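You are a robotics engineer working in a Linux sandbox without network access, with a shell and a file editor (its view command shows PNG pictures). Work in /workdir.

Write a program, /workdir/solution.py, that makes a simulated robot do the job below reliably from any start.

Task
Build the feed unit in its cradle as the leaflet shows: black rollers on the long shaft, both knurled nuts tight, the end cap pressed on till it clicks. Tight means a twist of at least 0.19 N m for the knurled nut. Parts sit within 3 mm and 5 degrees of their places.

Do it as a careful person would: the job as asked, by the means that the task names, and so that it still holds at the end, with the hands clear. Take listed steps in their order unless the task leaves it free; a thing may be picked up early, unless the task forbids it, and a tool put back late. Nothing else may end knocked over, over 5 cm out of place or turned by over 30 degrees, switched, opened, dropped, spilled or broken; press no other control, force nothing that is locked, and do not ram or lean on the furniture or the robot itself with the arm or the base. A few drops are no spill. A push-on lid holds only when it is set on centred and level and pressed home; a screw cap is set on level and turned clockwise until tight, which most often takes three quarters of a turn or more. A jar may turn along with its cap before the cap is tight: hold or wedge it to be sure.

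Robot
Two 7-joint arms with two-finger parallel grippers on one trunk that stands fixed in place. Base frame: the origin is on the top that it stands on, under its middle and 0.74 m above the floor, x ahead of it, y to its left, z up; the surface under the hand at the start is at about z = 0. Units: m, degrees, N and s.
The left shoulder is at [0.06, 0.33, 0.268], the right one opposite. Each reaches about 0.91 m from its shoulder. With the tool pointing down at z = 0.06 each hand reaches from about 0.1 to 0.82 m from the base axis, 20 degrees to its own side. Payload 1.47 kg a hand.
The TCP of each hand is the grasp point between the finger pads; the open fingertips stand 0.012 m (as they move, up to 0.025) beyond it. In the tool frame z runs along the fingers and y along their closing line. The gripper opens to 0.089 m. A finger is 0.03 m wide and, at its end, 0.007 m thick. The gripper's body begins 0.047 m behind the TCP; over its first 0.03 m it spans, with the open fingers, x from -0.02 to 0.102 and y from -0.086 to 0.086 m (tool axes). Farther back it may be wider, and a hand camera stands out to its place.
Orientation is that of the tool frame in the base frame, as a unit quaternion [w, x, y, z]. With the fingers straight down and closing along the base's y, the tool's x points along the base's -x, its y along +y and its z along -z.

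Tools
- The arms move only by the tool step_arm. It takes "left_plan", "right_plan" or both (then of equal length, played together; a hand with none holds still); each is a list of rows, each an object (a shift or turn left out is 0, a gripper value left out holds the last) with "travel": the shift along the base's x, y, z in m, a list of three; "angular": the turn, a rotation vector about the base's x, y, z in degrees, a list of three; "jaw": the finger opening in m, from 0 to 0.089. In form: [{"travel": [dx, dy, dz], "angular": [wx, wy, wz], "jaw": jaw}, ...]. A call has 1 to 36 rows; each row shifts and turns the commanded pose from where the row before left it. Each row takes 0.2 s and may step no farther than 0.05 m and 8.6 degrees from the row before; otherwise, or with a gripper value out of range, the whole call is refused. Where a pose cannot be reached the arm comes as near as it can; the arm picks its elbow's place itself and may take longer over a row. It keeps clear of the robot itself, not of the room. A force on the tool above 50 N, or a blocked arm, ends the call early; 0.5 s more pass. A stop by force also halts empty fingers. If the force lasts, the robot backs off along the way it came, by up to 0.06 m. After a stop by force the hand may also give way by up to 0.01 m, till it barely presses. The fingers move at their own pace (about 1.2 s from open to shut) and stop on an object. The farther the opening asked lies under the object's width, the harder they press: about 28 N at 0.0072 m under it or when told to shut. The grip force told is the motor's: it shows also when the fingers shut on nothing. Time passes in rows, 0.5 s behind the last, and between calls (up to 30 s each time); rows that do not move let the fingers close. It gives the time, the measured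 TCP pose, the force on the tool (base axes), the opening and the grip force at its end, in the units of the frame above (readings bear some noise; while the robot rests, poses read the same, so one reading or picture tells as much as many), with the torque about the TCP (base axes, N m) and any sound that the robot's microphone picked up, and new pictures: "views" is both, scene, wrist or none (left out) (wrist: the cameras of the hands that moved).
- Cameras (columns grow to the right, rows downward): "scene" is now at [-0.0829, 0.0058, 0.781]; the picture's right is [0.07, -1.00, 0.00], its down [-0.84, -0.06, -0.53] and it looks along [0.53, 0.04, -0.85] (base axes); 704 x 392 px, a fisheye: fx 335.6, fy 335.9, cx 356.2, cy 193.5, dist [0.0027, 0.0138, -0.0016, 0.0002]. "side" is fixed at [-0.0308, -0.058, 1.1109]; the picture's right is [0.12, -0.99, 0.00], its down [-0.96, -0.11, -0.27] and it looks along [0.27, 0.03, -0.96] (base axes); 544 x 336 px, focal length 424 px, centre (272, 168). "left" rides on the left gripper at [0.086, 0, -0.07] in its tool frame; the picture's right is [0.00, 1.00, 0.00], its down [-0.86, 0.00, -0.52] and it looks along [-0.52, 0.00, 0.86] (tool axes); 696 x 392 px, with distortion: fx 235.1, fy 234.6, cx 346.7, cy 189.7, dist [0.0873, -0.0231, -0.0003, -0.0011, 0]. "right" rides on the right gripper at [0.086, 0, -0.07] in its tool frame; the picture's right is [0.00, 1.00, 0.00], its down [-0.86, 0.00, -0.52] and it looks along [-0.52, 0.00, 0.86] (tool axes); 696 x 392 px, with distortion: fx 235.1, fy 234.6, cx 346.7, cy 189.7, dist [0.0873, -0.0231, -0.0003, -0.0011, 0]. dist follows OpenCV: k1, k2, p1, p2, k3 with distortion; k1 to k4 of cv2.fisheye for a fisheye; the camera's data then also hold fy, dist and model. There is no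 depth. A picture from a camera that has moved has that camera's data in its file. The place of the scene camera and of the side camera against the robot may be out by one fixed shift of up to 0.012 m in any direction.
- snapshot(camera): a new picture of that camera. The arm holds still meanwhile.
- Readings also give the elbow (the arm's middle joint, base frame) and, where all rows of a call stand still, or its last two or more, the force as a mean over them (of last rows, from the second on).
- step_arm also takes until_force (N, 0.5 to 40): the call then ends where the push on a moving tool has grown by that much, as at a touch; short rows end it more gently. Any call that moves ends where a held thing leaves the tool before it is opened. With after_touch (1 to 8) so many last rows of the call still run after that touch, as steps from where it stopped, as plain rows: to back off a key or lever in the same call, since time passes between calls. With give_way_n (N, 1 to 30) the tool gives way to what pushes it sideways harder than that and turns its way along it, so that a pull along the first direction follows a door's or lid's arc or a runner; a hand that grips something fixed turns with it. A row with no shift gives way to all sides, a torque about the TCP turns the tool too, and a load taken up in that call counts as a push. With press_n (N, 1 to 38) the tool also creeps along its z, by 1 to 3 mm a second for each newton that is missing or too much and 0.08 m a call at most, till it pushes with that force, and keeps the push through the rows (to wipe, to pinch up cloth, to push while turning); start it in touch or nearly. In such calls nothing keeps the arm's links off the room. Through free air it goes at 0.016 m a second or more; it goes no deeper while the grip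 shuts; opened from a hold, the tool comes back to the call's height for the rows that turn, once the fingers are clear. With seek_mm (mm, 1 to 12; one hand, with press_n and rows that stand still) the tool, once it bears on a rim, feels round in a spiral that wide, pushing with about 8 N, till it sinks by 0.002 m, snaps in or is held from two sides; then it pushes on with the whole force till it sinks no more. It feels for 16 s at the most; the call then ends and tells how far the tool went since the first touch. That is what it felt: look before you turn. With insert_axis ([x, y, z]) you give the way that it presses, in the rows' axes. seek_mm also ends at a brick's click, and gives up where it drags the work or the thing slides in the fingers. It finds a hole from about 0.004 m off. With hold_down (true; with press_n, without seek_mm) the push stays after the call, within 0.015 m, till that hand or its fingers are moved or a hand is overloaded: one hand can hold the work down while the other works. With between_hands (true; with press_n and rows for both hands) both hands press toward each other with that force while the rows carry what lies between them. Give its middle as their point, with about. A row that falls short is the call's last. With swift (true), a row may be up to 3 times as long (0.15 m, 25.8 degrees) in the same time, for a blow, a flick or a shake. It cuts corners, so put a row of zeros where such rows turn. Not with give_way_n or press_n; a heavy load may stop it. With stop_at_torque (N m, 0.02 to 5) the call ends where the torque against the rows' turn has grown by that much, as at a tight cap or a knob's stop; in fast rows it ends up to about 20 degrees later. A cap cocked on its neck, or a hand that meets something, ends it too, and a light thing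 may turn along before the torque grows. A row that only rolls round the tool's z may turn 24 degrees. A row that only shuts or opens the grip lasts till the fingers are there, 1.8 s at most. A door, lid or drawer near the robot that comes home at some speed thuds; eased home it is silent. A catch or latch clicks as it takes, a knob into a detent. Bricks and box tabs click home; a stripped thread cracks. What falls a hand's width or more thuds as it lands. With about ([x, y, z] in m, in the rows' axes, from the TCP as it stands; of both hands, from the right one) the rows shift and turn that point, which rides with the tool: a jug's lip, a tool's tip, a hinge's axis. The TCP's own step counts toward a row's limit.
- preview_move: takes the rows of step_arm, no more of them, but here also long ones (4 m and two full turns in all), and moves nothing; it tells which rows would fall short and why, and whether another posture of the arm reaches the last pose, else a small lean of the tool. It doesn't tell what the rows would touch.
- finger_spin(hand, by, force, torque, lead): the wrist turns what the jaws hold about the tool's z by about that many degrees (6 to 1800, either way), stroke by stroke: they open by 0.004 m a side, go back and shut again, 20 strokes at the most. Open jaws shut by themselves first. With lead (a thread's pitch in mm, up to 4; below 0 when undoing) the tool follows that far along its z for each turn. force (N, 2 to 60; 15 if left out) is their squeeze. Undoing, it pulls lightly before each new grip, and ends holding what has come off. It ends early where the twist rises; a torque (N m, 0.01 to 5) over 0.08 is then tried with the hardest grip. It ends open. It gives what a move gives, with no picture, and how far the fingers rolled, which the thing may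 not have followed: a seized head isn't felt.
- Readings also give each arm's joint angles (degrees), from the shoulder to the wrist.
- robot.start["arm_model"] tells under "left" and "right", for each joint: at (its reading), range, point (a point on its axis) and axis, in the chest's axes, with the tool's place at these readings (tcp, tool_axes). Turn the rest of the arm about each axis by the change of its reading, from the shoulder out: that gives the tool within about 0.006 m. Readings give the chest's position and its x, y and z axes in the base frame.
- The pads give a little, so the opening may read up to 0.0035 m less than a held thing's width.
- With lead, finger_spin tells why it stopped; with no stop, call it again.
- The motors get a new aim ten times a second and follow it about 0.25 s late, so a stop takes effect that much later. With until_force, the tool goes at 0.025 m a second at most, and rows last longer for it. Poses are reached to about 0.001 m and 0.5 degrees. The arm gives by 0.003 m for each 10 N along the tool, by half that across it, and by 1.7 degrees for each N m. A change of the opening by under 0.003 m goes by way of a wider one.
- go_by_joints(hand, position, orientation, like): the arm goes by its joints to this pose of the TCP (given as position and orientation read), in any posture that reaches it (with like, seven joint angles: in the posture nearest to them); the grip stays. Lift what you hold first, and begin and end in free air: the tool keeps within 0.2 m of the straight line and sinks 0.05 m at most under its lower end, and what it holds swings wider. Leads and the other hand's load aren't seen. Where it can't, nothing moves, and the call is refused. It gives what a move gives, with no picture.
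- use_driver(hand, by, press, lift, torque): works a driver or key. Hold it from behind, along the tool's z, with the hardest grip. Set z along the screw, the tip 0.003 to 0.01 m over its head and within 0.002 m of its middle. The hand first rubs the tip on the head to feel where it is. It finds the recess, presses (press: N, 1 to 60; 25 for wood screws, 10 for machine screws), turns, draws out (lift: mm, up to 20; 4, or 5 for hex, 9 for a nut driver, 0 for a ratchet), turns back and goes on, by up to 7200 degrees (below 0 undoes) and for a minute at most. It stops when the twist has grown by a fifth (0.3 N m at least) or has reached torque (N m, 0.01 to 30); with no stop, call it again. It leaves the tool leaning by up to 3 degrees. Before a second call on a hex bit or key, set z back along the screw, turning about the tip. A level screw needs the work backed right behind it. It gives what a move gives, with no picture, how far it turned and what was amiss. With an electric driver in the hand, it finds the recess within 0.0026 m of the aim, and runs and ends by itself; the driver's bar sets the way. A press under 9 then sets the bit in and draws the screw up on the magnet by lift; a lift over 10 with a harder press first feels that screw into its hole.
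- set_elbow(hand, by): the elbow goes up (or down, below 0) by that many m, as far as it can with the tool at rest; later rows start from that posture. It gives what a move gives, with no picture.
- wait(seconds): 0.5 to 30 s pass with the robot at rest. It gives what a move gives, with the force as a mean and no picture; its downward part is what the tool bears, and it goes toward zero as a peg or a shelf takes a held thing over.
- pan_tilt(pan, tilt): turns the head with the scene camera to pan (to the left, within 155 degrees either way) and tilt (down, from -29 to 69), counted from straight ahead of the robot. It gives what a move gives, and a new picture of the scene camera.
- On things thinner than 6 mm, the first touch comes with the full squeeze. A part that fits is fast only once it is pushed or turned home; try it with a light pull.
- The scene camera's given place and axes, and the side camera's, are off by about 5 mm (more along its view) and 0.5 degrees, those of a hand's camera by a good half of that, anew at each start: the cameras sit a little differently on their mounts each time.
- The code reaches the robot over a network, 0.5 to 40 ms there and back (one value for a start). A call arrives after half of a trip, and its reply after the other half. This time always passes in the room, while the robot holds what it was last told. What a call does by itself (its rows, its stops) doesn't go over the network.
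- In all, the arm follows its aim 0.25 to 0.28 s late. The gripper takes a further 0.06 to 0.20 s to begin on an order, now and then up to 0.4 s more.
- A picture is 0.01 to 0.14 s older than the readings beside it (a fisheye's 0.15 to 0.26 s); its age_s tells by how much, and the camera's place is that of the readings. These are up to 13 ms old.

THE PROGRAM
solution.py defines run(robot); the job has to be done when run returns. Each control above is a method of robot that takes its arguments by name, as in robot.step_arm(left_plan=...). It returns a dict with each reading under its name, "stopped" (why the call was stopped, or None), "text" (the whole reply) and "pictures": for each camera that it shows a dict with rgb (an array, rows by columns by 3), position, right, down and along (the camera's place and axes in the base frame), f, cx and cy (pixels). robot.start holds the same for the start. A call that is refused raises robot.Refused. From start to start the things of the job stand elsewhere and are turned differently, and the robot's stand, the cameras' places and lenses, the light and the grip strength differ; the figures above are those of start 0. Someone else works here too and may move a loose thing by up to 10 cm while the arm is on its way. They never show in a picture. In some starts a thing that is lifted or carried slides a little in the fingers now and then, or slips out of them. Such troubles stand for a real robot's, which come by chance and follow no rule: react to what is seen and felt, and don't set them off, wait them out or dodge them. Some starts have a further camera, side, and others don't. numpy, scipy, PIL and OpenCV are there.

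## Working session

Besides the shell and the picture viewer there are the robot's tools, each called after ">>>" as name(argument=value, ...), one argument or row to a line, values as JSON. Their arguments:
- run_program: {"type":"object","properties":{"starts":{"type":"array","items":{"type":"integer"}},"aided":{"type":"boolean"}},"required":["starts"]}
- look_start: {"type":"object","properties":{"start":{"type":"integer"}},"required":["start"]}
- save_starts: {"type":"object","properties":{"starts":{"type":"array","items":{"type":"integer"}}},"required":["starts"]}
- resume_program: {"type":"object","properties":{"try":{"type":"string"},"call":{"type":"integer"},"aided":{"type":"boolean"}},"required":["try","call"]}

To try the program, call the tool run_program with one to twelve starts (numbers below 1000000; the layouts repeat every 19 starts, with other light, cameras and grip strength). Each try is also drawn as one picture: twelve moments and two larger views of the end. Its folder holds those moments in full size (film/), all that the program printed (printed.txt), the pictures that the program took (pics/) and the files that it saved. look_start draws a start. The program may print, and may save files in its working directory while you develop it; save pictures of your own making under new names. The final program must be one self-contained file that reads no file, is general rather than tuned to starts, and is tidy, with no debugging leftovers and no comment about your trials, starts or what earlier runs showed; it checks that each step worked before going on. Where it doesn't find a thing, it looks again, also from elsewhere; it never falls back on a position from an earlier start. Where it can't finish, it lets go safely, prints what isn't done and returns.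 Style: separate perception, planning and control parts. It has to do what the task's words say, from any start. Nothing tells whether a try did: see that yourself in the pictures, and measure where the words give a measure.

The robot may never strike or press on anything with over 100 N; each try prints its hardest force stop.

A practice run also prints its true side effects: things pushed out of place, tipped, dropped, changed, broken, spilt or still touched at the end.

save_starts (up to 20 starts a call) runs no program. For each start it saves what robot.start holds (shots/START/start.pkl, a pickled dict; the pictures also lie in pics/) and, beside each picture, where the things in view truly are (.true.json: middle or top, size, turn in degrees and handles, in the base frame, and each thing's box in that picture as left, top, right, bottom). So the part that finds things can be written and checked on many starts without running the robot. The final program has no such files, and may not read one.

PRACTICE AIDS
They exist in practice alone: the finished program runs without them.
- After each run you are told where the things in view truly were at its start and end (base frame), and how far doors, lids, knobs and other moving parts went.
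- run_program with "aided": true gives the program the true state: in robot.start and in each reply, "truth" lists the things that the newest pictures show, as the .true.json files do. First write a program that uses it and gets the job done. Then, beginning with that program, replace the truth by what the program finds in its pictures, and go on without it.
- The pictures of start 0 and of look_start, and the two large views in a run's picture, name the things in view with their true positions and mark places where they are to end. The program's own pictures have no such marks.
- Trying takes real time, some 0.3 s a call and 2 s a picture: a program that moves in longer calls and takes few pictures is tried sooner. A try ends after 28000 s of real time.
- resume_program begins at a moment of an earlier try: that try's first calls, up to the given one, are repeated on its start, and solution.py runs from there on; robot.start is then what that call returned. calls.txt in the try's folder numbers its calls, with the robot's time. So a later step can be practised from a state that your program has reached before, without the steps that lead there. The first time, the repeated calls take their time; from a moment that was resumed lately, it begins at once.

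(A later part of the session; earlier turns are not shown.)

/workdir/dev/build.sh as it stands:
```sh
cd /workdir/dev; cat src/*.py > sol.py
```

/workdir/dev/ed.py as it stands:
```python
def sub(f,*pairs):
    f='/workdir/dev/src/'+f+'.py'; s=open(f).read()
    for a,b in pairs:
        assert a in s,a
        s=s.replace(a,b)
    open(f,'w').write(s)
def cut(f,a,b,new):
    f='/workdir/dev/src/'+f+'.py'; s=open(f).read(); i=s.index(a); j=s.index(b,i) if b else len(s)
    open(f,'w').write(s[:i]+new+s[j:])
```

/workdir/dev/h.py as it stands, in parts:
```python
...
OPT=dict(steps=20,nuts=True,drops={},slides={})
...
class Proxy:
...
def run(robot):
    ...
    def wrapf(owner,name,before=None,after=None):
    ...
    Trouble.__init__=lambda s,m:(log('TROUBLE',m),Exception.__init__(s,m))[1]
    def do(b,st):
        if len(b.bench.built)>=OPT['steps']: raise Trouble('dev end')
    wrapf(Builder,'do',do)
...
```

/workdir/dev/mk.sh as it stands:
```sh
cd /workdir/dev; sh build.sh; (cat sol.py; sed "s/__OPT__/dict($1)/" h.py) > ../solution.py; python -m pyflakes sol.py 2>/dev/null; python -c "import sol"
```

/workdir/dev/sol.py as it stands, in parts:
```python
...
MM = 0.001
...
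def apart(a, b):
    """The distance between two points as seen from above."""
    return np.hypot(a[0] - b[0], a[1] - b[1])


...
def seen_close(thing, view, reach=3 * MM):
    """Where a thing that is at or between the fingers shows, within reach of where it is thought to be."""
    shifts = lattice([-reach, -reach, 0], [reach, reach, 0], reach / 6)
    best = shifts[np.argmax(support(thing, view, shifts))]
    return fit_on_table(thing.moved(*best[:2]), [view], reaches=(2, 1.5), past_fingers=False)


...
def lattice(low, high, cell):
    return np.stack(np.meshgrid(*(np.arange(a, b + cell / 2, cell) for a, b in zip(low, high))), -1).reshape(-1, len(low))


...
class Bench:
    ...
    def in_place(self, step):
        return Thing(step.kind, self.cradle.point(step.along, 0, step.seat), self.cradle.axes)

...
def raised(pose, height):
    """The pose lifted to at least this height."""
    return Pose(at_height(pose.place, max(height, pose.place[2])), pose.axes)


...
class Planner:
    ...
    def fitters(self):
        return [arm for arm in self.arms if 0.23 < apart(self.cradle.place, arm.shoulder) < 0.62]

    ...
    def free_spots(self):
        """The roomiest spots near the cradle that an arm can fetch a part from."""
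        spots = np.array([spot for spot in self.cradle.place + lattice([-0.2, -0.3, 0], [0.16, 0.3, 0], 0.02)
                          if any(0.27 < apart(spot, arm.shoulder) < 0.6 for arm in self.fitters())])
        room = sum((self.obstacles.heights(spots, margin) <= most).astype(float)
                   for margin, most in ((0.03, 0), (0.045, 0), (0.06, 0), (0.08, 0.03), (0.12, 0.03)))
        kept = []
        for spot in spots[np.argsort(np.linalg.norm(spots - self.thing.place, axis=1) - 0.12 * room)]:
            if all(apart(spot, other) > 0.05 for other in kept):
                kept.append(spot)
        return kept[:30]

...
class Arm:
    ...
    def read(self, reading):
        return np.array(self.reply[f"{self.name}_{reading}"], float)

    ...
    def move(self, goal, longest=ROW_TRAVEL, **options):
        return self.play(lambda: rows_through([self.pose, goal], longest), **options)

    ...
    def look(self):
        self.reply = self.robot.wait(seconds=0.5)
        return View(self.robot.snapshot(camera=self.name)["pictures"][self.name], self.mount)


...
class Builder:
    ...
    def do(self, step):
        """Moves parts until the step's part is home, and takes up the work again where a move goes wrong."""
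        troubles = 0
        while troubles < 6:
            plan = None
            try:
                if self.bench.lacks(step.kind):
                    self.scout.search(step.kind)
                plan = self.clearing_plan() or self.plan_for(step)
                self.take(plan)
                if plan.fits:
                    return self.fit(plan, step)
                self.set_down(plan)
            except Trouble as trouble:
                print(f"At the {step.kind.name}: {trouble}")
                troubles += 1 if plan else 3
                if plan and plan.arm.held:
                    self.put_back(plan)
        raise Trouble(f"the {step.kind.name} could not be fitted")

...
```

```bash
cd /workdir/dev; python - <<'E'
from ed import *
sub('c_plan',('''        spots = np.array([spot for spot in self.cradle.place + lattice([-0.2, -0.3, 0], [0.16, 0.3, 0], 0.02)
                          if any(0.27 < apart(spot, arm.shoulder) < 0.6 for arm in self.fitters())])
''','''        spots = np.array([spot for spot in self.cradle.place + lattice([-0.2, -0.3, 0], [0.16, 0.3, 0], 0.02)
                          if spot[0] > 0.14 and all(apart(spot, arm.shoulder) > 0.26 for arm in self.arms)
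                          and any(apart(spot, arm.shoulder) < 0.6 for arm in self.fitters())])
'''))
E
sh build.sh; export OMP_NUM_THREADS=1; (python t_plan.py 0 1 2 3 4 5 6 7 8 > /tmp/a.txt 2>&1 &  python t_plan.py 9 10 11 12 13 14 15 16 17 18 > /tmp/b.txt 2>&1; wait); cat /tmp/a.txt /tmp/b.txt | cut -c1-420
```

```text
0 t9 [bla:R1.1(24>24 x9)] [fla:L1.2(8>8 x1)] [spa:R1.3(8>8 x9)] low:L1.4(0>0 x-12)
1 t9 [whi:L0.8(8>8 x0)] [knu:L1.2(15>15 x10)] [fla:L1.7(15>15 x1)] [fla:L1.2(8>8 x1)] [fla:L1.3(-20>-20 x-2)] [spa:R1.6(24>24 x9)] low:R0.8(0>0 x-8)
2 t9 [knu:L1.0(8>8 x0)] [knu:L1.1(15>15 x10)] [fla:L1.3(8>8 x1)] low:L0.8(0>0 x-8)
3 t8 [bla:R0.9(8>8 x-0)] [end:R0.9(0>0 x-0)] [knu:R1.2(15>15 x7)] [spa:R1.2(8>8 x9)] [low:R3.6(32>32 x-42)] low:R0.9(0>0 x-8)
4 t9 [whi:R0.9(8>8 x-0)] [bel:R1.1(8>8 x0)] [spa:R1.3(15>15 x9)] [fla:L1.2(8>8 x1)] [fla:L1.2(24>24 x2)] low:L0.8(0>0 x-8)
5 t7 [spa:R1.4(15>15 x9)] [spa:R1.6(15>15 x6)] [bla:R0.9(15>15 x-0)] [knu:R1.1(15>15 x10)] [fla:R1.2(24>24 x2)] low:R0.8(0>0 x-8)
6 t7 [whi:R1.1(-20>-20 x-6)] [spa:R1.5(24>24 x9)] [end:R1.4(32>32 x9)] low:R0.9(0>0 x-8)
7 t7 [whi:L0.8(8>8 x0)] [spa:R1.7(-20>-20 x-9)] low:R0.9(0>0 x-8) top:R1.4(-20>-20 x0)
8 t8 [spa:R1.4(15>15 x9)] [whi:R1.0(32>32 x9)] [spa:R1.3(15>15 x9)] [fla:L1.3(15>15 x1)] low:L0.9(0>0 x-8)
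9 t7 [whi:R0.9(8>8 x-0)] [bla:R1.0(-20>-20 x-6)] [spa:R1.5(24>24 x9)] low:R1.1(0>0 x-6)
10 t8 [bel:L1.0(0>0 x-9)] [spa:L1.3(8>8 x9)] [end:R1.5(32>32 x9)] [fla:L1.3(15>15 x1)] low:L0.9(0>0 x-10)
11 t8 [end:R1.4(24>24 x9)] [knu:R1.1(8>8 x0)] [spa:L1.2(0>0 x-6)] [fla:L1.1(8>8 x1)] [spa:L1.6(0>0 x-3)] low:L1.3(0>0 x-10)
12 t9 [whi:R1.0(15>15 x0)] [bel:R1.1(8>8 x0)] [spa:R1.4(15>15 x9)] [end:R1.2(-20>-20 x-9)] low:R0.8(0>0 x-8)
13 t9 [spa:R1.4(15>15 x9)] [bla:R0.8(-10>-10 x0)] [spa:R1.2(8>8 x3)] [knu:L1.4(24>24 x10)] [bel:L1.1(8>8 x-0)] [fla:L1.1(15>15 x1)] low:L0.9(0>0 x-8)
14 t8 [bla:R1.1(15>15 x-3)] [knu:L1.4(-20>-20 x-10)] [spa:R1.3(8>8 x9)] [fla:L1.3(15>15 x1)] low:L0.9(0>0 x-8)
15 t9 [whi:R0.9(8>8 x-0)] [whi:R1.0(15>15 x0)] [bel:R0.9(0>0 x0)] [spa:R1.2(8>8 x9)] [bla:R0.9(0>0 x-6)] [spa:R1.3(15>15 x9)] [spa:R1.8(32>32 x9)] low:R2.7(-10>-10 x-28)
16 t8 [spa:R1.4(8>8 x9)] [end:R1.4(-30>-30 x-9)] low:R2.1(0>0 x-14)
17 t8 [bel:L0.9(0>0 x-3)] [bla:R1.0(15>15 x-0)] [spa:R1.2(8>8 x9)] [spa:R1.2(8>8 x9)] [knu:R1.2(0>0 x-0)] low:R1.1(0>0 x-6)
18 t8 [whi:R1.2(32>32 x9)] [spa:R1.3(15>15 x9)] [bla:R0.8(0>0 x-9)] [spa:R1.3(15>15 x9)] [fla:R1.1(8>8 x1)] [fla:R1.1(8>8 x1)] low:R0.8(0>0 x-8)
```

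```bash
cd /workdir/dev; python - <<'E'
from ed import *
sub('d_act',('''        troubles = 0
        while troubles < 6:
            plan = None
''','''        troubles = 0
        while troubles < 6:
            plan, troubles = None, troubles + 0.2
'''))
s=open('h.py').read()
s=s.replace("    def do(b,st):\n","""    def after_fit(r,b,plan,st):
        a=plan.arm; t=b.bench.in_place(st)
        def seat_low(): seen_close(t,a.look(),1.5*MM)
        def seat_high(): seen_close(t,a.look(),1.5*MM)
        seat_low(); a.move(raised(a.pose,0.19)); seat_high()
    if OPT.get('seatlook'): wrapf(Builder,'fit',after=after_fit)
    def do(b,st):
""")
open('h.py','w').write(s)
E
sh mk.sh "seatlook=True"
```

```text
(no output)
```

>>> run_program(
  starts=[0,1,3,5,6,7,9,10,11,12,15,16],
  aided=true,
)

```text
start 0: the program ran to its end; ended at 478 s after 257 calls; force stops 0; side effects: none; picture: runs/015_start0/film.png
truly, at the start (base frame, m): lower frame middle [0.474, 0.236, 0.054], turned -87.0 degrees; top plate middle [0.466, -0.138, 0.005], turned -88.0 degrees; flanged bush middle [0.247, 0.241, 0.009], turned 103.0 degrees; flanged bush middle [0.129, 0.006, 0.009], turned -19.0 degrees; flanged bush middle [0.189, 0.032, 0.009], turned 157.0 degrees; flanged bush middle [0.238, -0.087, 0.009], turned 41.0 degrees; long drive shaft middle [0.392, 0.274, 0.068], turned -90.0 degrees; short idler shaft middle [0.392, 0.226, 0.056], turned -90.0 degrees; spacer sleeve middle [0.252, -0.271, 0.006], turned -40.0 degrees; rubber roller middle [0.167, -0.089, 0.01], turned -126.0 degrees; spacer sleeve middle [0.396, -0.123, 0.006], turned -153.0 degrees; rubber roller middle [0.189, -0.293, 0.01], turned -40.0 degrees; spacer sleeve middle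 [0.345, -0.281, 0.006], turned -91.0 degrees; nylon roller middle [0.426, 0.073, 0.01], turned -117.0 degrees; spacer sleeve middle [0.401, -0.345, 0.006], turned -88.0 degrees; nylon roller middle [0.487, 0.005, 0.01], turned -79.0 degrees
truly, at the end (base frame, m): lower frame middle [0.322, -0.025, 0.062], turned -90.0 degrees; top plate middle [0.466, -0.138, 0.005], turned -88.0 degrees; flanged bush middle [0.322, -0.009, 0.019], turned 77.0 degrees; flanged bush middle [0.129, 0.006, 0.009], turned -19.0 degrees; flanged bush middle [0.322, -0.041, 0.019], turned 166.0 degrees; flanged bush middle [0.238, -0.087, 0.009], turned 41.0 degrees; long drive shaft middle [0.323, -0.009, 0.073], turned -45.0 degrees; short idler shaft middle [0.322, -0.041, 0.061], turned -130.0 degrees; spacer sleeve middle [0.443, -0.286, 0.006], turned -46.0 degrees; rubber roller middle [0.167, -0.089, 0.01], turned -126.0 degrees; spacer sleeve middle [0.396, -0.123, 0.006], turned -153.0 degrees; rubber roller middle [0.4, -0.245, 0.01], turned -40.0 degrees; spacer sleeve middle [0.345, -0.281, 0.006], turned -91.0 degrees; nylon roller middle [0.426, 0.073, 0.01], turned -117.0 degrees; spacer sleeve middle [0.401, -0.345, 0.006], turned -88.0 degrees; nylon roller middle [0.487, 0.005, 0.01], turned -79.0 degrees

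start 1: the program ran to its end; ended at 1841 s after 905 calls; force stops 0; side effects: none; picture: runs/015_start1/film.png
truly, at the start (base frame, m): lower frame middle [0.44, 0.033, 0.054], turned 92.0 degrees; top plate middle [0.386, -0.282, 0.005], turned 80.0 degrees; flanged bush middle [0.429, 0.173, 0.009], turned 161.0 degrees; flanged bush middle [0.064, 0.087, 0.009], turned 61.0 degrees; flanged bush middle [0.214, 0.304, 0.009], turned 59.0 degrees; flanged bush middle [0.211, 0.17, 0.009], turned 57.0 degrees; long drive shaft middle [0.392, 0.274, 0.068], turned -90.0 degrees; short idler shaft middle [0.392, 0.226, 0.056], turned -90.0 degrees; spacer sleeve middle [0.259, -0.135, 0.006], turned 136.0 degrees; rubber roller middle [0.246, -0.191, 0.01], turned 85.0 degrees; rubber roller middle [0.56, -0.311, 0.01], turned -14.0 degrees; spacer sleeve middle [0.183, -0.257, 0.006], turned -62.0 degrees; nylon roller middle [0.452, -0.12, 0.01], turned -43.0 degrees; nylon roller middle [0.273, -0.305, 0.01], turned 80.0 degrees; belt pulley middle [0.204, -0.128, 0.007], turned -4.0 degrees; knurled nut middle [0.101, 0.148, 0.007], turned 37.0 degrees
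truly, at the end (base frame, m): lower frame middle [0.322, -0.025, 0.062], turned 90.0 degrees; top plate middle [0.322, -0.024, 0.1], turned 90.0 degrees; flanged bush middle [0.322, -0.009, 0.019], turned 163.0 degrees; flanged bush middle [0.322, -0.04, 0.104], turned 39.0 degrees; flanged bush middle [0.322, -0.04, 0.019], turned -14.0 degrees; flanged bush middle [0.322, -0.009, 0.104], turned 75.0 degrees; long drive shaft middle [0.322, -0.009, 0.073], turned -130.0 degrees; short idler shaft middle [0.322, -0.04, 0.061], turned -131.0 degrees; spacer sleeve middle [0.322, -0.009, 0.066], turned -179.0 degrees; rubber roller middle [0.322, -0.009, 0.05], turned 102.0 degrees; rubber roller middle [0.322, -0.009, 0.082], turned 35.0 degrees; spacer sleeve middle [0.322, -0.04, 0.066], turned -32.0 degrees; nylon roller middle [0.322, -0.04, 0.082], turned -24.0 degrees; spacer sleeve middle [0.322, -0.008, 0.034], turned -75.0 degrees; nylon roller middle [0.322, -0.04, 0.05], turned 76.0 degrees; belt pulley middle [0.204, -0.128, 0.007], turned -4.0 degrees

start 3: the program ran to its end; ended at 1112 s after 699 calls; force stops 0; side effects: none; picture: runs/015_start3/film.png
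truly, at the start (base frame, m): lower frame middle [0.193, -0.342, 0.054], turned -78.0 degrees; top plate middle [0.399, -0.496, 0.005], turned 173.0 degrees; flanged bush middle [0.435, -0.327, 0.009], turned -124.0 degrees; flanged bush middle [0.305, -0.04, 0.009], turned -13.0 degrees; flanged bush middle [0.447, -0.232, 0.009], turned -114.0 degrees; flanged bush middle [0.443, -0.171, 0.009], turned 63.0 degrees; long drive shaft middle [0.392, -0.026, 0.068], turned -90.0 degrees; short idler shaft middle [0.392, -0.074, 0.056], turned -90.0 degrees; spacer sleeve middle [0.252, -0.581, 0.006], turned 40.0 degrees; rubber roller middle [0.162, -0.508, 0.01], turned -157.0 degrees; spacer sleeve middle [0.257, -0.249, 0.006], turned -99.0 degrees; rubber roller middle [0.27, -0.528, 0.01], turned 110.0 degrees; spacer sleeve middle [0.135, -0.615, 0.006], turned -127.0 degrees; nylon roller middle [0.466, -0.599, 0.01], turned -3.0 degrees; spacer sleeve middle [0.473, -0.423, 0.006], turned -145.0 degrees; nylon roller middle [0.407, -0.417, 0.01], turned 105.0 degrees
truly, at the end (base frame, m): lower frame middle [0.322, -0.325, 0.062], turned -90.0 degrees; top plate middle [0.323, -0.326, 0.11], turned -90.0 degrees; flanged bush middle [0.322, -0.31, 0.019], turned -126.0 degrees; flanged bush middle [0.323, -0.341, 0.019], turned -51.0 degrees; flanged bush middle [0.447, -0.232, 0.009], turned -114.0 degrees; flanged bush middle [0.443, -0.171, 0.009], turned 63.0 degrees; long drive shaft middle [0.322, -0.31, 0.073], turned -130.0 degrees; short idler shaft middle [0.323, -0.341, 0.061], turned -131.0 degrees; spacer sleeve middle [0.323, -0.341, 0.034], turned 87.0 degrees; rubber roller middle [0.322, -0.31, 0.082], turned -97.0 degrees; spacer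 sleeve middle [0.323, -0.341, 0.066], turned -120.0 degrees; rubber roller middle [0.323, -0.31, 0.05], turned 164.0 degrees; spacer sleeve middle [0.322, -0.31, 0.034], turned -59.0 degrees; nylon roller middle [0.323, -0.341, 0.05], turned 26.0 degrees; spacer sleeve middle [0.322, -0.31, 0.066], turned -114.0 degrees; nylon roller middle [0.323, -0.341, 0.082], turned 104.0 degrees

start 5: the program ran to its end; ended at 1059 s after 694 calls; force stops 0; side effects: none; picture: runs/015_start5/film.png
truly, at the start (base frame, m): lower frame middle [0.464, -0.231, 0.054], turned -79.0 degrees; top plate middle [0.475, -0.435, 0.005], turned -84.0 degrees; flanged bush middle [0.414, -0.432, 0.009], turned -39.0 degrees; flanged bush middle [0.185, -0.367, 0.009], turned 49.0 degrees; flanged bush middle [0.357, -0.12, 0.009], turned -135.0 degrees; flanged bush middle [0.397, -0.324, 0.009], turned -42.0 degrees; long drive shaft middle [0.392, -0.026, 0.068], turned -90.0 degrees; short idler shaft middle [0.392, -0.074, 0.056], turned -90.0 degrees; spacer sleeve middle [0.343, -0.19, 0.006], turned 2.0 degrees; rubber roller middle [0.421, -0.607, 0.01], turned -29.0 degrees; spacer sleeve middle [0.245, -0.668, 0.006], turned 145.0 degrees; rubber roller middle [0.147, -0.467, 0.01], turned 110.0 degrees; spacer sleeve middle [0.225, -0.354, 0.006], turned 5.0 degrees; nylon roller middle [0.384, -0.553, 0.01], turned 9.0 degrees; spacer sleeve middle [0.197, -0.435, 0.006], turned -134.0 degrees; nylon roller middle [0.283, -0.473, 0.01], turned 138.0 degrees
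truly, at the end (base frame, m): lower frame middle [0.322, -0.325, 0.062], turned -90.0 degrees; top plate middle [0.323, -0.326, 0.11], turned -90.0 degrees; flanged bush middle [0.322, -0.31, 0.019], turned -16.0 degrees; flanged bush middle [0.322, -0.341, 0.019], turned 58.0 degrees; flanged bush middle [0.357, -0.12, 0.009], turned -135.0 degrees; flanged bush middle [0.397, -0.324, 0.009], turned -42.0 degrees; long drive shaft middle [0.322, -0.31, 0.073], turned -130.0 degrees; short idler shaft middle [0.323, -0.341, 0.061], turned -130.0 degrees; spacer sleeve middle [0.323, -0.341, 0.066], turned -11.0 degrees; rubber roller middle [0.322, -0.31, 0.05], turned 10.0 degrees; spacer sleeve middle [0.323, -0.341, 0.034], turned -145.0 degrees; rubber roller middle [0.322, -0.31, 0.082], turned -151.0 degrees; spacer sleeve middle [0.322, -0.31, 0.066], turned 18.0 degrees; nylon roller middle [0.323, -0.341, 0.05], turned 43.0 degrees; spacer sleeve middle [0.322, -0.31, 0.034], turned -106.0 degrees; nylon roller middle [0.323, -0.341, 0.082], turned 169.0 degrees

start 6: the program ran to its end; ended at 180 s after 95 calls; force stops 0; side effects: none; picture: runs/015_start6/film.png
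truly, at the start (base frame, m): lower frame middle [0.119, -0.098, 0.054], turned 161.0 degrees; top plate middle [0.425, -0.313, 0.005], turned -116.0 degrees; flanged bush middle [0.341, 0.053, 0.009], turned 14.0 degrees; flanged bush middle [0.331, 0.134, 0.009], turned 118.0 degrees; flanged bush middle [0.234, -0.145, 0.009], turned -8.0 degrees; flanged bush middle [0.148, 0.111, 0.009], turned 92.0 degrees; long drive shaft middle [0.392, 0.174, 0.068], turned -90.0 degrees; short idler shaft middle [0.392, 0.126, 0.056], turned -90.0 degrees; spacer sleeve middle [0.407, -0.195, 0.006], turned -59.0 degrees; rubber roller middle [0.449, -0.068, 0.01], turned 12.0 degrees; spacer sleeve middle [0.511, -0.413, 0.006], turned -84.0 degrees; rubber roller middle [0.417, -0.143, 0.01], turned -122.0 degrees; spacer sleeve middle [0.137, -0.214, 0.006], turned -91.0 degrees; nylon roller middle [0.436, -0.012, 0.01], turned 43.0 degrees; spacer sleeve middle [0.361, -0.418, 0.006], turned -56.0 degrees; nylon roller middle [0.212, -0.327, 0.01], turned 61.0 degrees
truly, at the end (base frame, m): lower frame middle [0.119, -0.098, 0.054], turned 161.0 degrees; top plate middle [0.425, -0.313, 0.005], turned -116.0 degrees; flanged bush middle [0.341, 0.053, 0.009], turned 14.0 degrees; flanged bush middle [0.331, 0.134, 0.009], turned 118.0 degrees; flanged bush middle [0.234, -0.145, 0.009], turned -8.0 degrees; flanged bush middle [0.148, 0.111, 0.009], turned 92.0 degrees; long drive shaft middle [0.392, 0.174, 0.068], turned -90.0 degrees; short idler shaft middle [0.392, 0.126, 0.056], turned -90.0 degrees; spacer sleeve middle [0.407, -0.195, 0.006], turned -59.0 degrees; rubber roller middle [0.449, -0.068, 0.01], turned 12.0 degrees; spacer sleeve middle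 [0.511, -0.413, 0.006], turned -84.0 degrees; rubber roller middle [0.417, -0.143, 0.01], turned -122.0 degrees; spacer sleeve middle [0.223, -0.044, 0.006], turned -81.0 degrees; nylon roller middle [0.436, -0.012, 0.01], turned 43.0 degrees; spacer sleeve middle [0.361, -0.418, 0.006], turned -56.0 degrees; nylon roller middle [0.323, -0.326, 0.01], turned 51.0 degrees

start 7: the program ran to its end; ended at 1183 s after 623 calls; force stops 0; side effects: none; picture: runs/015_start7/film.png
truly, at the start (base frame, m): lower frame middle [0.459, -0.071, 0.054], turned -112.0 degrees; top plate middle [0.221, -0.331, 0.005], turned -50.0 degrees; flanged bush middle [0.199, -0.053, 0.009], turned 6.0 degrees; flanged bush middle [0.399, -0.212, 0.009], turned 62.0 degrees; flanged bush middle [0.49, 0.145, 0.009], turned -28.0 degrees; flanged bush middle [0.494, 0.056, 0.009], turned 148.0 degrees; long drive shaft middle [0.392, 0.174, 0.068], turned -90.0 degrees; short idler shaft middle [0.392, 0.126, 0.056], turned -90.0 degrees; spacer sleeve middle [0.371, -0.004, 0.006], turned -107.0 degrees; rubber roller middle [0.27, -0.453, 0.01], turned -136.0 degrees; spacer sleeve middle [0.446, -0.258, 0.006], turned 165.0 degrees; rubber roller middle [0.365, -0.284, 0.01], turned 95.0 degrees; spacer sleeve middle [0.159, -0.444, 0.006], turned -163.0 degrees; nylon roller middle [0.206, -0.176, 0.01], turned -63.0 degrees; spacer sleeve middle [0.329, -0.426, 0.006], turned -8.0 degrees; nylon roller middle [0.493, -0.294, 0.01], turned 132.0 degrees
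truly, at the end (base frame, m): lower frame middle [0.322, -0.125, 0.062], turned -90.0 degrees; top plate middle [0.322, -0.125, 0.1], turned -90.0 degrees; flanged bush middle [0.322, -0.141, 0.019], turned -23.0 degrees; flanged bush middle [0.322, -0.14, 0.104], turned 123.0 degrees; flanged bush middle [0.323, -0.109, 0.104], turned -45.0 degrees; flanged bush middle [0.322, -0.11, 0.019], turned 148.0 degrees; long drive shaft middle [0.322, -0.109, 0.073], turned -111.0 degrees; short idler shaft middle [0.322, -0.141, 0.061], turned -111.0 degrees; spacer sleeve middle [0.322, -0.141, 0.066], turned -92.0 degrees; rubber roller middle [0.322, -0.11, 0.05], turned -69.0 degrees; rubber roller middle [0.322, -0.109, 0.082], turned 125.0 degrees; spacer sleeve middle [0.322, -0.141, 0.034], turned -58.0 degrees; nylon roller middle [0.322, -0.14, 0.082], turned -95.0 degrees; spacer sleeve middle [0.322, -0.11, 0.034], turned 56.0 degrees; nylon roller middle [0.322, -0.14, 0.05], turned 166.0 degrees; belt pulley middle [0.323, -0.109, 0.12], turned -69.0 degrees

start 9: the program ran to its end; ended at 180 s after 102 calls; force stops 0; side effects: none; picture: runs/015_start9/film.png
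truly, at the start (base frame, m): lower frame middle [0.443, -0.09, 0.054], turned -112.0 degrees; top plate middle [0.437, -0.286, 0.005], turned 6.0 degrees; flanged bush middle [0.22, 0.149, 0.009], turned -107.0 degrees; flanged bush middle [0.194, -0.1, 0.009], turned 52.0 degrees; flanged bush middle [0.502, 0.113, 0.009], turned -99.0 degrees; long drive shaft middle [0.392, 0.074, 0.068], turned -90.0 degrees; short idler shaft middle [0.392, 0.026, 0.056], turned -90.0 degrees; spacer sleeve middle [0.368, -0.365, 0.006], turned 151.0 degrees; rubber roller middle [0.185, -0.243, 0.01], turned -25.0 degrees; spacer sleeve middle [0.377, -0.526, 0.006], turned -136.0 degrees; rubber roller middle [0.441, -0.387, 0.01], turned 153.0 degrees; spacer sleeve middle [0.303, -0.403, 0.006], turned -117.0 degrees; nylon roller middle [0.4, -0.213, 0.01], turned -50.0 degrees; nylon roller middle [0.258, -0.426, 0.01], turned 78.0 degrees; belt pulley middle [0.154, -0.546, 0.007], turned 113.0 degrees; knurled nut middle [0.159, 0.122, 0.007], turned -44.0 degrees
truly, at the end (base frame, m): lower frame middle [0.443, -0.09, 0.054], turned -112.0 degrees; top plate middle [0.437, -0.286, 0.005], turned 6.0 degrees; flanged bush middle [0.192, 0.012, 0.009], turned 9.0 degrees; flanged bush middle [0.22, 0.149, 0.009], turned -107.0 degrees; flanged bush middle [0.194, -0.1, 0.009], turned 52.0 degrees; flanged bush middle [0.502, 0.113, 0.009], turned -99.0 degrees; long drive shaft middle [0.392, 0.074, 0.068], turned -90.0 degrees; short idler shaft middle [0.392, 0.026, 0.056], turned -90.0 degrees; spacer sleeve middle [0.368, -0.365, 0.006], turned 151.0 degrees; rubber roller middle [0.185, -0.243, 0.01], turned -25.0 degrees; spacer sleeve middle [0.377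, -0.526, 0.006], turned -136.0 degrees; rubber roller middle [0.441, -0.387, 0.01], turned 153.0 degrees; spacer sleeve middle [0.303, -0.403, 0.006], turned -117.0 degrees; nylon roller middle [0.4, -0.213, 0.01], turned -50.0 degrees; spacer sleeve middle [0.191, -0.394, 0.006], turned 138.0 degrees; nylon roller middle [0.258, -0.426, 0.01], turned 78.0 degrees

start 10: the program ran to its end; ended at 898 s after 608 calls; force stops 0; side effects: none; picture: runs/015_start10/film.png
truly, at the start (base frame, m): lower frame middle [0.439, 0.146, 0.054], turned -22.0 degrees; top plate middle [0.477, -0.132, 0.005], turned -100.0 degrees; flanged bush middle [0.192, 0.214, 0.009], turned -113.0 degrees; flanged bush middle [0.329, 0.324, 0.009], turned -173.0 degrees; flanged bush middle [0.089, 0.072, 0.009], turned -28.0 degrees; flanged bush middle [0.383, 0.019, 0.009], turned -132.0 degrees; long drive shaft middle [0.392, 0.274, 0.068], turned -90.0 degrees; short idler shaft middle [0.392, 0.226, 0.056], turned -90.0 degrees; spacer sleeve middle [0.244, -0.057, 0.006], turned 106.0 degrees; rubber roller middle [0.404, -0.08, 0.01], turned 154.0 degrees; spacer sleeve middle [0.117, 0.025, 0.006], turned -91.0 degrees; rubber roller middle [0.251, -0.154, 0.01], turned -52.0 degrees; spacer sleeve middle [0.491, -0.318, 0.006], turned -34.0 degrees; nylon roller middle [0.365, -0.24, 0.01], turned 5.0 degrees; spacer sleeve middle [0.452, -0.289, 0.006], turned 58.0 degrees; nylon roller middle [0.357, -0.349, 0.01], turned 159.0 degrees
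truly, at the end (base frame, m): lower frame middle [0.322, -0.024, 0.062], turned -90.0 degrees; top plate middle [0.323, -0.024, 0.11], turned -90.0 degrees; flanged bush middle [0.323, -0.009, 0.019], turned -143.0 degrees; flanged bush middle [0.323, -0.039, 0.019], turned 105.0 degrees; flanged bush middle [0.089, 0.072, 0.009], turned -28.0 degrees; flanged bush middle [0.383, 0.019, 0.009], turned -132.0 degrees; long drive shaft middle [0.322, -0.009, 0.073], turned -129.0 degrees; short idler shaft middle [0.323, -0.039, 0.061], turned -131.0 degrees; rubber roller middle [0.322, -0.009, 0.082], turned -156.0 degrees; spacer sleeve middle [0.323, -0.009, 0.034], turned -66.0 degrees; rubber roller middle [0.323, -0.009, 0.05], turned -36.0 degrees; nylon roller middle [0.322, -0.039, 0.05], turned 17.0 degrees; spacer sleeve middle [0.322, -0.039, 0.066], turned 101.0 degrees; nylon roller middle [0.323, -0.039, 0.082], turned -148.0 degrees; belt pulley middle [0.301, -0.226, 0.007], turned -72.0 degrees; knurled nut middle [0.491, 0.229, 0.007], turned 156.0 degrees

start 11: the program ran to its end; ended at 1187 s after 594 calls; force stops 0; side effects: none; picture: runs/015_start11/film.png
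truly, at the start (base frame, m): lower frame middle [0.456, 0.225, 0.054], turned -101.0 degrees; top plate middle [0.455, -0.048, 0.005], turned 96.0 degrees; flanged bush middle [0.21, 0.201, 0.009], turned -5.0 degrees; flanged bush middle [0.397, 0.115, 0.009], turned -32.0 degrees; flanged bush middle [0.183, -0.005, 0.009], turned -165.0 degrees; flanged bush middle [0.303, 0.27, 0.009], turned -92.0 degrees; long drive shaft middle [0.392, 0.274, 0.068], turned -90.0 degrees; short idler shaft middle [0.392, 0.226, 0.056], turned -90.0 degrees; spacer sleeve middle [0.226, 0.046, 0.006], turned -131.0 degrees; rubber roller middle [0.294, -0.275, 0.01], turned 179.0 degrees; spacer sleeve middle [0.346, 0.123, 0.006], turned 57.0 degrees; rubber roller middle [0.193, -0.133, 0.01], turned -5.0 degrees; spacer sleeve middle [0.243, -0.201, 0.006], turned -125.0 degrees; nylon roller middle [0.355, -0.162, 0.01], turned -55.0 degrees; spacer sleeve middle [0.268, 0.011, 0.006], turned 149.0 degrees; nylon roller middle [0.248, -0.087, 0.01], turned 12.0 degrees
truly, at the end (base frame, m): lower frame middle [0.322, -0.025, 0.062], turned -90.0 degrees; top plate middle [0.322, -0.025, 0.1], turned 90.0 degrees; flanged bush middle [0.322, -0.041, 0.104], turned -26.0 degrees; flanged bush middle [0.322, -0.01, 0.104], turned -32.0 degrees; flanged bush middle [0.322, -0.04, 0.019], turned -156.0 degrees; flanged bush middle [0.322, -0.01, 0.019], turned -133.0 degrees; long drive shaft middle [0.322, -0.01, 0.073], turned -130.0 degrees; short idler shaft middle [0.322, -0.04, 0.061], turned -130.0 degrees; spacer sleeve middle [0.322, -0.01, 0.034], turned -133.0 degrees; rubber roller middle [0.322, -0.01, 0.082], turned -171.0 degrees; spacer sleeve middle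 [0.322, -0.04, 0.066], turned 5.0 degrees; rubber roller middle [0.322, -0.01, 0.05], turned 18.0 degrees; spacer sleeve middle [0.322, -0.04, 0.034], turned -121.0 degrees; nylon roller middle [0.322, -0.04, 0.05], turned -59.0 degrees; spacer sleeve middle [0.322, -0.01, 0.066], turned 144.0 degrees; nylon roller middle [0.322, -0.04, 0.082], turned -58.0 degrees

start 12: the program ran to its end; ended at 1271 s after 670 calls; force stops 0; side effects: none; picture: runs/015_start12/film.png
truly, at the start (base frame, m): lower frame middle [0.425, 0.155, 0.054], turned -76.0 degrees; top plate middle [0.421, -0.072, 0.005], turned 95.0 degrees; flanged bush middle [0.158, 0.084, 0.009], turned 120.0 degrees; flanged bush middle [0.187, -0.044, 0.009], turned -179.0 degrees; flanged bush middle [0.299, 0.264, 0.009], turned -104.0 degrees; flanged bush middle [0.141, -0.04, 0.009], turned -6.0 degrees; long drive shaft middle [0.342, 0.224, 0.068], turned -90.0 degrees; short idler shaft middle [0.342, 0.176, 0.056], turned -90.0 degrees; spacer sleeve middle [0.372, -0.196, 0.006], turned 129.0 degrees; rubber roller middle [0.335, -0.255, 0.01], turned -39.0 degrees; spacer sleeve middle [0.319, -0.385, 0.006], turned -87.0 degrees; rubber roller middle [0.335, -0.013, 0.01], turned 137.0 degrees; spacer sleeve middle [0.073, -0.089, 0.006], turned 1.0 degrees; nylon roller middle [0.335, 0.047, 0.01], turned 61.0 degrees; spacer sleeve middle [0.45, -0.215, 0.006], turned -70.0 degrees; nylon roller middle [0.191, -0.199, 0.01], turned -28.0 degrees
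truly, at the end (base frame, m): lower frame middle [0.272, -0.075, 0.062], turned -90.0 degrees; top plate middle [0.272, -0.075, 0.1], turned 90.0 degrees; flanged bush middle [0.272, -0.09, 0.104], turned 40.0 degrees; flanged bush middle [0.272, -0.091, 0.019], turned 160.0 degrees; flanged bush middle [0.273, -0.06, 0.104], turned -127.0 degrees; flanged bush middle [0.272, -0.06, 0.019], turned -38.0 degrees; long drive shaft middle [0.273, -0.06, 0.073], turned -100.0 degrees; short idler shaft middle [0.272, -0.09, 0.061], turned -101.0 degrees; spacer sleeve middle [0.272, -0.059, 0.034], turned 165.0 degrees; rubber roller middle [0.272, -0.059, 0.05], turned -67.0 degrees; spacer sleeve middle [0.272, -0.09, 0.034], turned -28.0 degrees; rubber roller middle [0.272, -0.059, 0.082], turned 77.0 degrees; spacer sleeve middle [0.272, -0.06, 0.066], turned -29.0 degrees; nylon roller middle [0.272, -0.09, 0.082], turned 91.0 degrees; spacer sleeve middle [0.272, -0.09, 0.066], turned -117.0 degrees; nylon roller middle [0.272, -0.09, 0.05], turned -30.0 degrees

start 15: the program ran to its end; ended at 1270 s after 646 calls; force stops 0; side effects: none; picture: runs/015_start15/film.png
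truly, at the start (base frame, m): lower frame middle [0.412, 0.154, 0.054], turned -108.0 degrees; top plate middle [0.402, -0.324, 0.005], turned -91.0 degrees; flanged bush middle [0.199, 0.019, 0.009], turned 18.0 degrees; flanged bush middle [0.122, 0.014, 0.009], turned 68.0 degrees; flanged bush middle [0.298, 0.288, 0.009], turned 126.0 degrees; flanged bush middle [0.378, 0.024, 0.009], turned 167.0 degrees; long drive shaft middle [0.342, 0.224, 0.068], turned -90.0 degrees; short idler shaft middle [0.342, 0.176, 0.056], turned -90.0 degrees; spacer sleeve middle [0.036, -0.217, 0.006], turned -45.0 degrees; rubber roller middle [0.327, -0.209, 0.01], turned 169.0 degrees; spacer sleeve middle [0.212, -0.256, 0.006], turned -121.0 degrees; rubber roller middle [0.174, -0.134, 0.01], turned 151.0 degrees; spacer sleeve middle [0.084, -0.128, 0.006], turned 160.0 degrees; nylon roller middle [0.217, -0.302, 0.01], turned 19.0 degrees; spacer sleeve middle [0.162, -0.034, 0.006], turned 131.0 degrees; nylon roller middle [0.271, -0.367, 0.01], turned -129.0 degrees
truly, at the end (base frame, m): lower frame middle [0.272, -0.075, 0.062], turned -90.0 degrees; top plate middle [0.272, -0.075, 0.1], turned -90.0 degrees; flanged bush middle [0.272, -0.091, 0.019], turned -13.0 degrees; flanged bush middle [0.272, -0.091, 0.104], turned 9.0 degrees; flanged bush middle [0.273, -0.059, 0.104], turned 104.0 degrees; flanged bush middle [0.272, -0.06, 0.019], turned 165.0 degrees; long drive shaft middle [0.272, -0.06, 0.073], turned -101.0 degrees; short idler shaft middle [0.272, -0.091, 0.061], turned -98.0 degrees; spacer sleeve middle [0.272, -0.091, 0.066], turned -25.0 degrees; rubber roller middle [0.272, -0.06, 0.082], turned 180.0 degrees; spacer sleeve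 middle [0.272, -0.091, 0.034], turned -133.0 degrees; rubber roller middle [0.272, -0.06, 0.05], turned -165.0 degrees; spacer sleeve middle [0.272, -0.06, 0.066], turned -1.0 degrees; nylon roller middle [0.272, -0.091, 0.082], turned 57.0 degrees; spacer sleeve middle [0.272, -0.06, 0.034], turned 105.0 degrees; nylon roller middle [0.272, -0.091, 0.05], turned -67.0 degrees

start 16: the program ran to its end; ended at 723 s after 417 calls; force stops 0; side effects: none; picture: runs/015_start16/film.png
truly, at the start (base frame, m): lower frame middle [0.395, -0.029, 0.054], turned -98.0 degrees; top plate middle [0.47, -0.095, 0.005], turned -95.0 degrees; flanged bush middle [0.293, 0.249, 0.009], turned 30.0 degrees; flanged bush middle [0.215, 0.081, 0.009], turned 69.0 degrees; flanged bush middle [0.238, -0.016, 0.009], turned -153.0 degrees; flanged bush middle [0.513, 0.239, 0.009], turned -48.0 degrees; long drive shaft middle [0.392, 0.274, 0.068], turned -90.0 degrees; short idler shaft middle [0.392, 0.226, 0.056], turned -90.0 degrees; spacer sleeve middle [0.197, 0.029, 0.006], turned -107.0 degrees; rubber roller middle [0.453, -0.211, 0.01], turned 56.0 degrees; spacer sleeve middle [0.387, -0.37, 0.006], turned 103.0 degrees; rubber roller middle [0.374, -0.316, 0.01], turned 173.0 degrees; spacer sleeve middle [0.332, -0.289, 0.006], turned -87.0 degrees; nylon roller middle [0.186, -0.057, 0.01], turned 53.0 degrees; spacer sleeve middle [0.19, -0.165, 0.006], turned 172.0 degrees; nylon roller middle [0.355, -0.178, 0.01], turned -136.0 degrees
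truly, at the end (base frame, m): lower frame middle [0.322, -0.025, 0.062], turned -90.0 degrees; top plate middle [0.47, -0.095, 0.005], turned -95.0 degrees; flanged bush middle [0.322, -0.039, 0.025], turned 13.0 degrees; flanged bush middle [0.214, 0.081, 0.009], turned 75.0 degrees; flanged bush middle [0.322, -0.01, 0.019], turned -164.0 degrees; long drive shaft middle [0.392, 0.274, 0.068], turned -90.0 degrees; short idler shaft middle [0.392, 0.226, 0.056], turned -90.0 degrees; spacer sleeve middle [0.197, 0.029, 0.006], turned -107.0 degrees; rubber roller middle [0.453, -0.211, 0.01], turned 56.0 degrees; spacer sleeve middle [0.387, -0.37, 0.006], turned 103.0 degrees; rubber roller middle [0.374, -0.316, 0.01], turned 173.0 degrees; spacer sleeve middle [0.332, -0.289, 0.006], turned -87.0 degrees; nylon roller middle [0.186, -0.057, 0.01], turned 53.0 degrees; spacer sleeve middle [0.203, -0.104, 0.006], turned -158.0 degrees; nylon roller middle [0.355, -0.178, 0.01], turned -136.0 degrees; belt pulley middle [0.288, -0.272, 0.007], turned 99.0 degrees
```

```bash
cd /workdir/runs; for d in 015_start{0,1,3,5,6,7,9,10,11,12,15,16}; do echo "== $d"; grep -E "TROUBLE|CRASH|END|SEARCH|SURVEY" $d/trace.txt | cut -c1-150 | sed 's/\[array.*//' ; done
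```

```text
== 015_start0
# 59 SURVEY [321.9 -25.2   0. ] 90.06 20 
# 165 TROUBLE the long shaft slipped out of the fingers
# 165 SEARCH long shaft
# 251 TROUBLE the left hand did not get to [ 0.4 -0.1  0.1] (out of reach)
# 252 TROUBLE the left hand did not get to [ 0.4 -0.1  0.1] (out of reach)
# 253 TROUBLE the left hand did not get to [ 0.4 -0.1  0.1] (out of reach)
# 254 TROUBLE the left hand did not get to [ 0.4 -0.1  0.1] (out of reach)
# 255 TROUBLE the left hand did not get to [ 0.4 -0.1  0.1] (out of reach)
# 255 TROUBLE the spacer sleeve could not be fitted
# 256 TROUBLE the left hand did not get to [0.1 0.7 0.3] (out of reach)
# 257 END 5 477.8
== 015_start1
# 59 SURVEY [321.9 -24.7   0. ] 90.04 20 
# 76 TROUBLE the knurled nut is no longer where it was
# 500 SEARCH knurled nut
# 654 SEARCH knurled nut
# 780 TROUBLE it is nowhere to be seen
# 780 SEARCH knurled nut
# 904 TROUBLE it is nowhere to be seen
# 904 TROUBLE the knurled nut could not be fitted
# 905 END 17 1841.4
== 015_start3
# 79 SURVEY [ 322.9 -325.7    0. ] 90.06 18 
# 109 TROUBLE the end cap is no longer where it was
# 118 TROUBLE the knurled nut slipped out of the fingers
# 268 SEARCH spacer sleeve
# 554 TROUBLE the fingers find its top +10 mm from where it belongs
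# 554 SEARCH top plate
# 635 TROUBLE it is nowhere to be seen
# 635 SEARCH top plate
# 698 TROUBLE it is nowhere to be seen
# 698 TROUBLE the top plate could not be fitted
# 699 END 13 1112.3
== 015_start5
# 44 SURVEY [ 321.9 -325.     0. ] 90.05 20 
# 89 TROUBLE the black roller is no longer where it was
# 275 SEARCH black roller
# 350 TROUBLE it has slid in the fingers
# 358 SEARCH white roller
# 474 TROUBLE the right hand did not get to [ 0.1 -0.5  0. ] (stopped in row 1 (right hand): the force on the tool changed by as much as was asked; th
# 567 TROUBLE the fingers find its top +10 mm from where it belongs
# 567 SEARCH top plate
# 630 TROUBLE it is nowhere to be seen
# 630 SEARCH top plate
# 693 TROUBLE it is nowhere to be seen
# 693 TROUBLE the top plate could not be fitted
# 694 END 13 1059.1
== 015_start6
# 59 SURVEY [ 322.5 -124.7    0. ] 90.07 20 
# 89 TROUBLE the right hand did not get to [ 0.1 -0.4  0.1] (out of reach)
# 91 TROUBLE the right hand did not get to [ 0.1 -0.4  0.1] (out of reach)
# 92 TROUBLE the right hand did not get to [ 0.1 -0.4  0.1] (out of reach)
# 93 TROUBLE the right hand did not get to [ 0.1 -0.4  0.1] (out of reach)
# 94 TROUBLE the right hand did not get to [ 0.1 -0.4  0.1] (out of reach)
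# 94 TROUBLE the lower frame could not be fitted
# 95 END 0 180.2
== 015_start7
# 59 SURVEY [ 322.3 -124.9    0. ] 89.99 20 
# 63 TROUBLE the white roller is no longer where it was
# 262 SEARCH white roller
# 623 END 20 1183.4
== 015_start9
# 102 CRASH Traceback (most recent call last):
# 102 END None 180.4
== 015_start10
# 59 SURVEY [322.5 -24.9   0. ] 90.01 20 
# 101 TROUBLE the end cap is no longer where it was
# 461 TROUBLE the fingers find its top +10 mm from where it belongs
# 461 SEARCH top plate
# 539 TROUBLE it is nowhere to be seen
# 539 SEARCH top plate
# 607 TROUBLE it is nowhere to be seen
# 607 TROUBLE the top plate could not be fitted
# 608 END 13 897.9
== 015_start11
# 59 SURVEY [322.1 -25.1   0. ] 90.02 20 
# 360 TROUBLE the black roller is no longer where it was
# 360 SEARCH black roller
# 594 END 20 1187.1
== 015_start12
# 59 SURVEY [272.1 -74.8   0. ] 90.04 20 
# 86 TROUBLE the belt pulley slipped out of the fingers
# 95 TROUBLE the fingers did not shut properly on the end cap
# 226 TROUBLE it has slid in the fingers
# 235 SEARCH short shaft
# 663 TROUBLE the right hand did not get to [ 0.2 -0.3  0.1] (out of reach)
# 665 TROUBLE the right hand did not get to [ 0.2 -0.3  0.1] (out of reach)
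# 666 TROUBLE the right hand did not get to [ 0.2 -0.3  0.1] (out of reach)
# 667 TROUBLE the right hand did not get to [ 0.2 -0.3  0.1] (out of reach)
# 668 TROUBLE the right hand did not get to [ 0.2 -0.3  0.1] (out of reach)
# 668 TROUBLE the end cap could not be fitted
# 669 TROUBLE the right hand did not get to [ 0.1 -0.7  0.3] (out of reach)
# 670 END 19 1270.5
== 015_start15
# 59 SURVEY [272.3 -74.9   0. ] 90.03 20 
# 646 END 20 1269.9
== 015_start16
# 59 SURVEY [322.2 -25.4   0. ] 90.07 20 
# 100 TROUBLE the right hand did not get to [ 0.4 -0.   0. ] (stopped in row 1 (right hand): the force on the tool changed by as much as was asked; th
# 189 TROUBLE the fingers find its top +7 mm from where it belongs
# 189 SEARCH flanged bush
# 246 TROUBLE the left hand did not get to [ 0.3 -0.   0.1] (stopped in row 3 (left hand): the force on the tool changed by as much as was asked; the 
# 255 SEARCH flanged bush
# 307 TROUBLE the left hand did not get to [ 0.3 -0.   0.1] (stopped in row 1 (left hand): the force on the tool changed by as much as was asked; the 
# 312 SEARCH flanged bush
# 365 TROUBLE the right hand did not get to [ 0.3 -0.   0.1] (stopped in row 3 (right hand): the force on the tool changed by as much as was asked; th
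# 374 SEARCH flanged bush
# 416 TROUBLE the right hand did not get to [0.2 0.1 0.1] (out of reach)
# 416 TROUBLE the flanged bush could not be fitted
# 417 END 2 723.2
```

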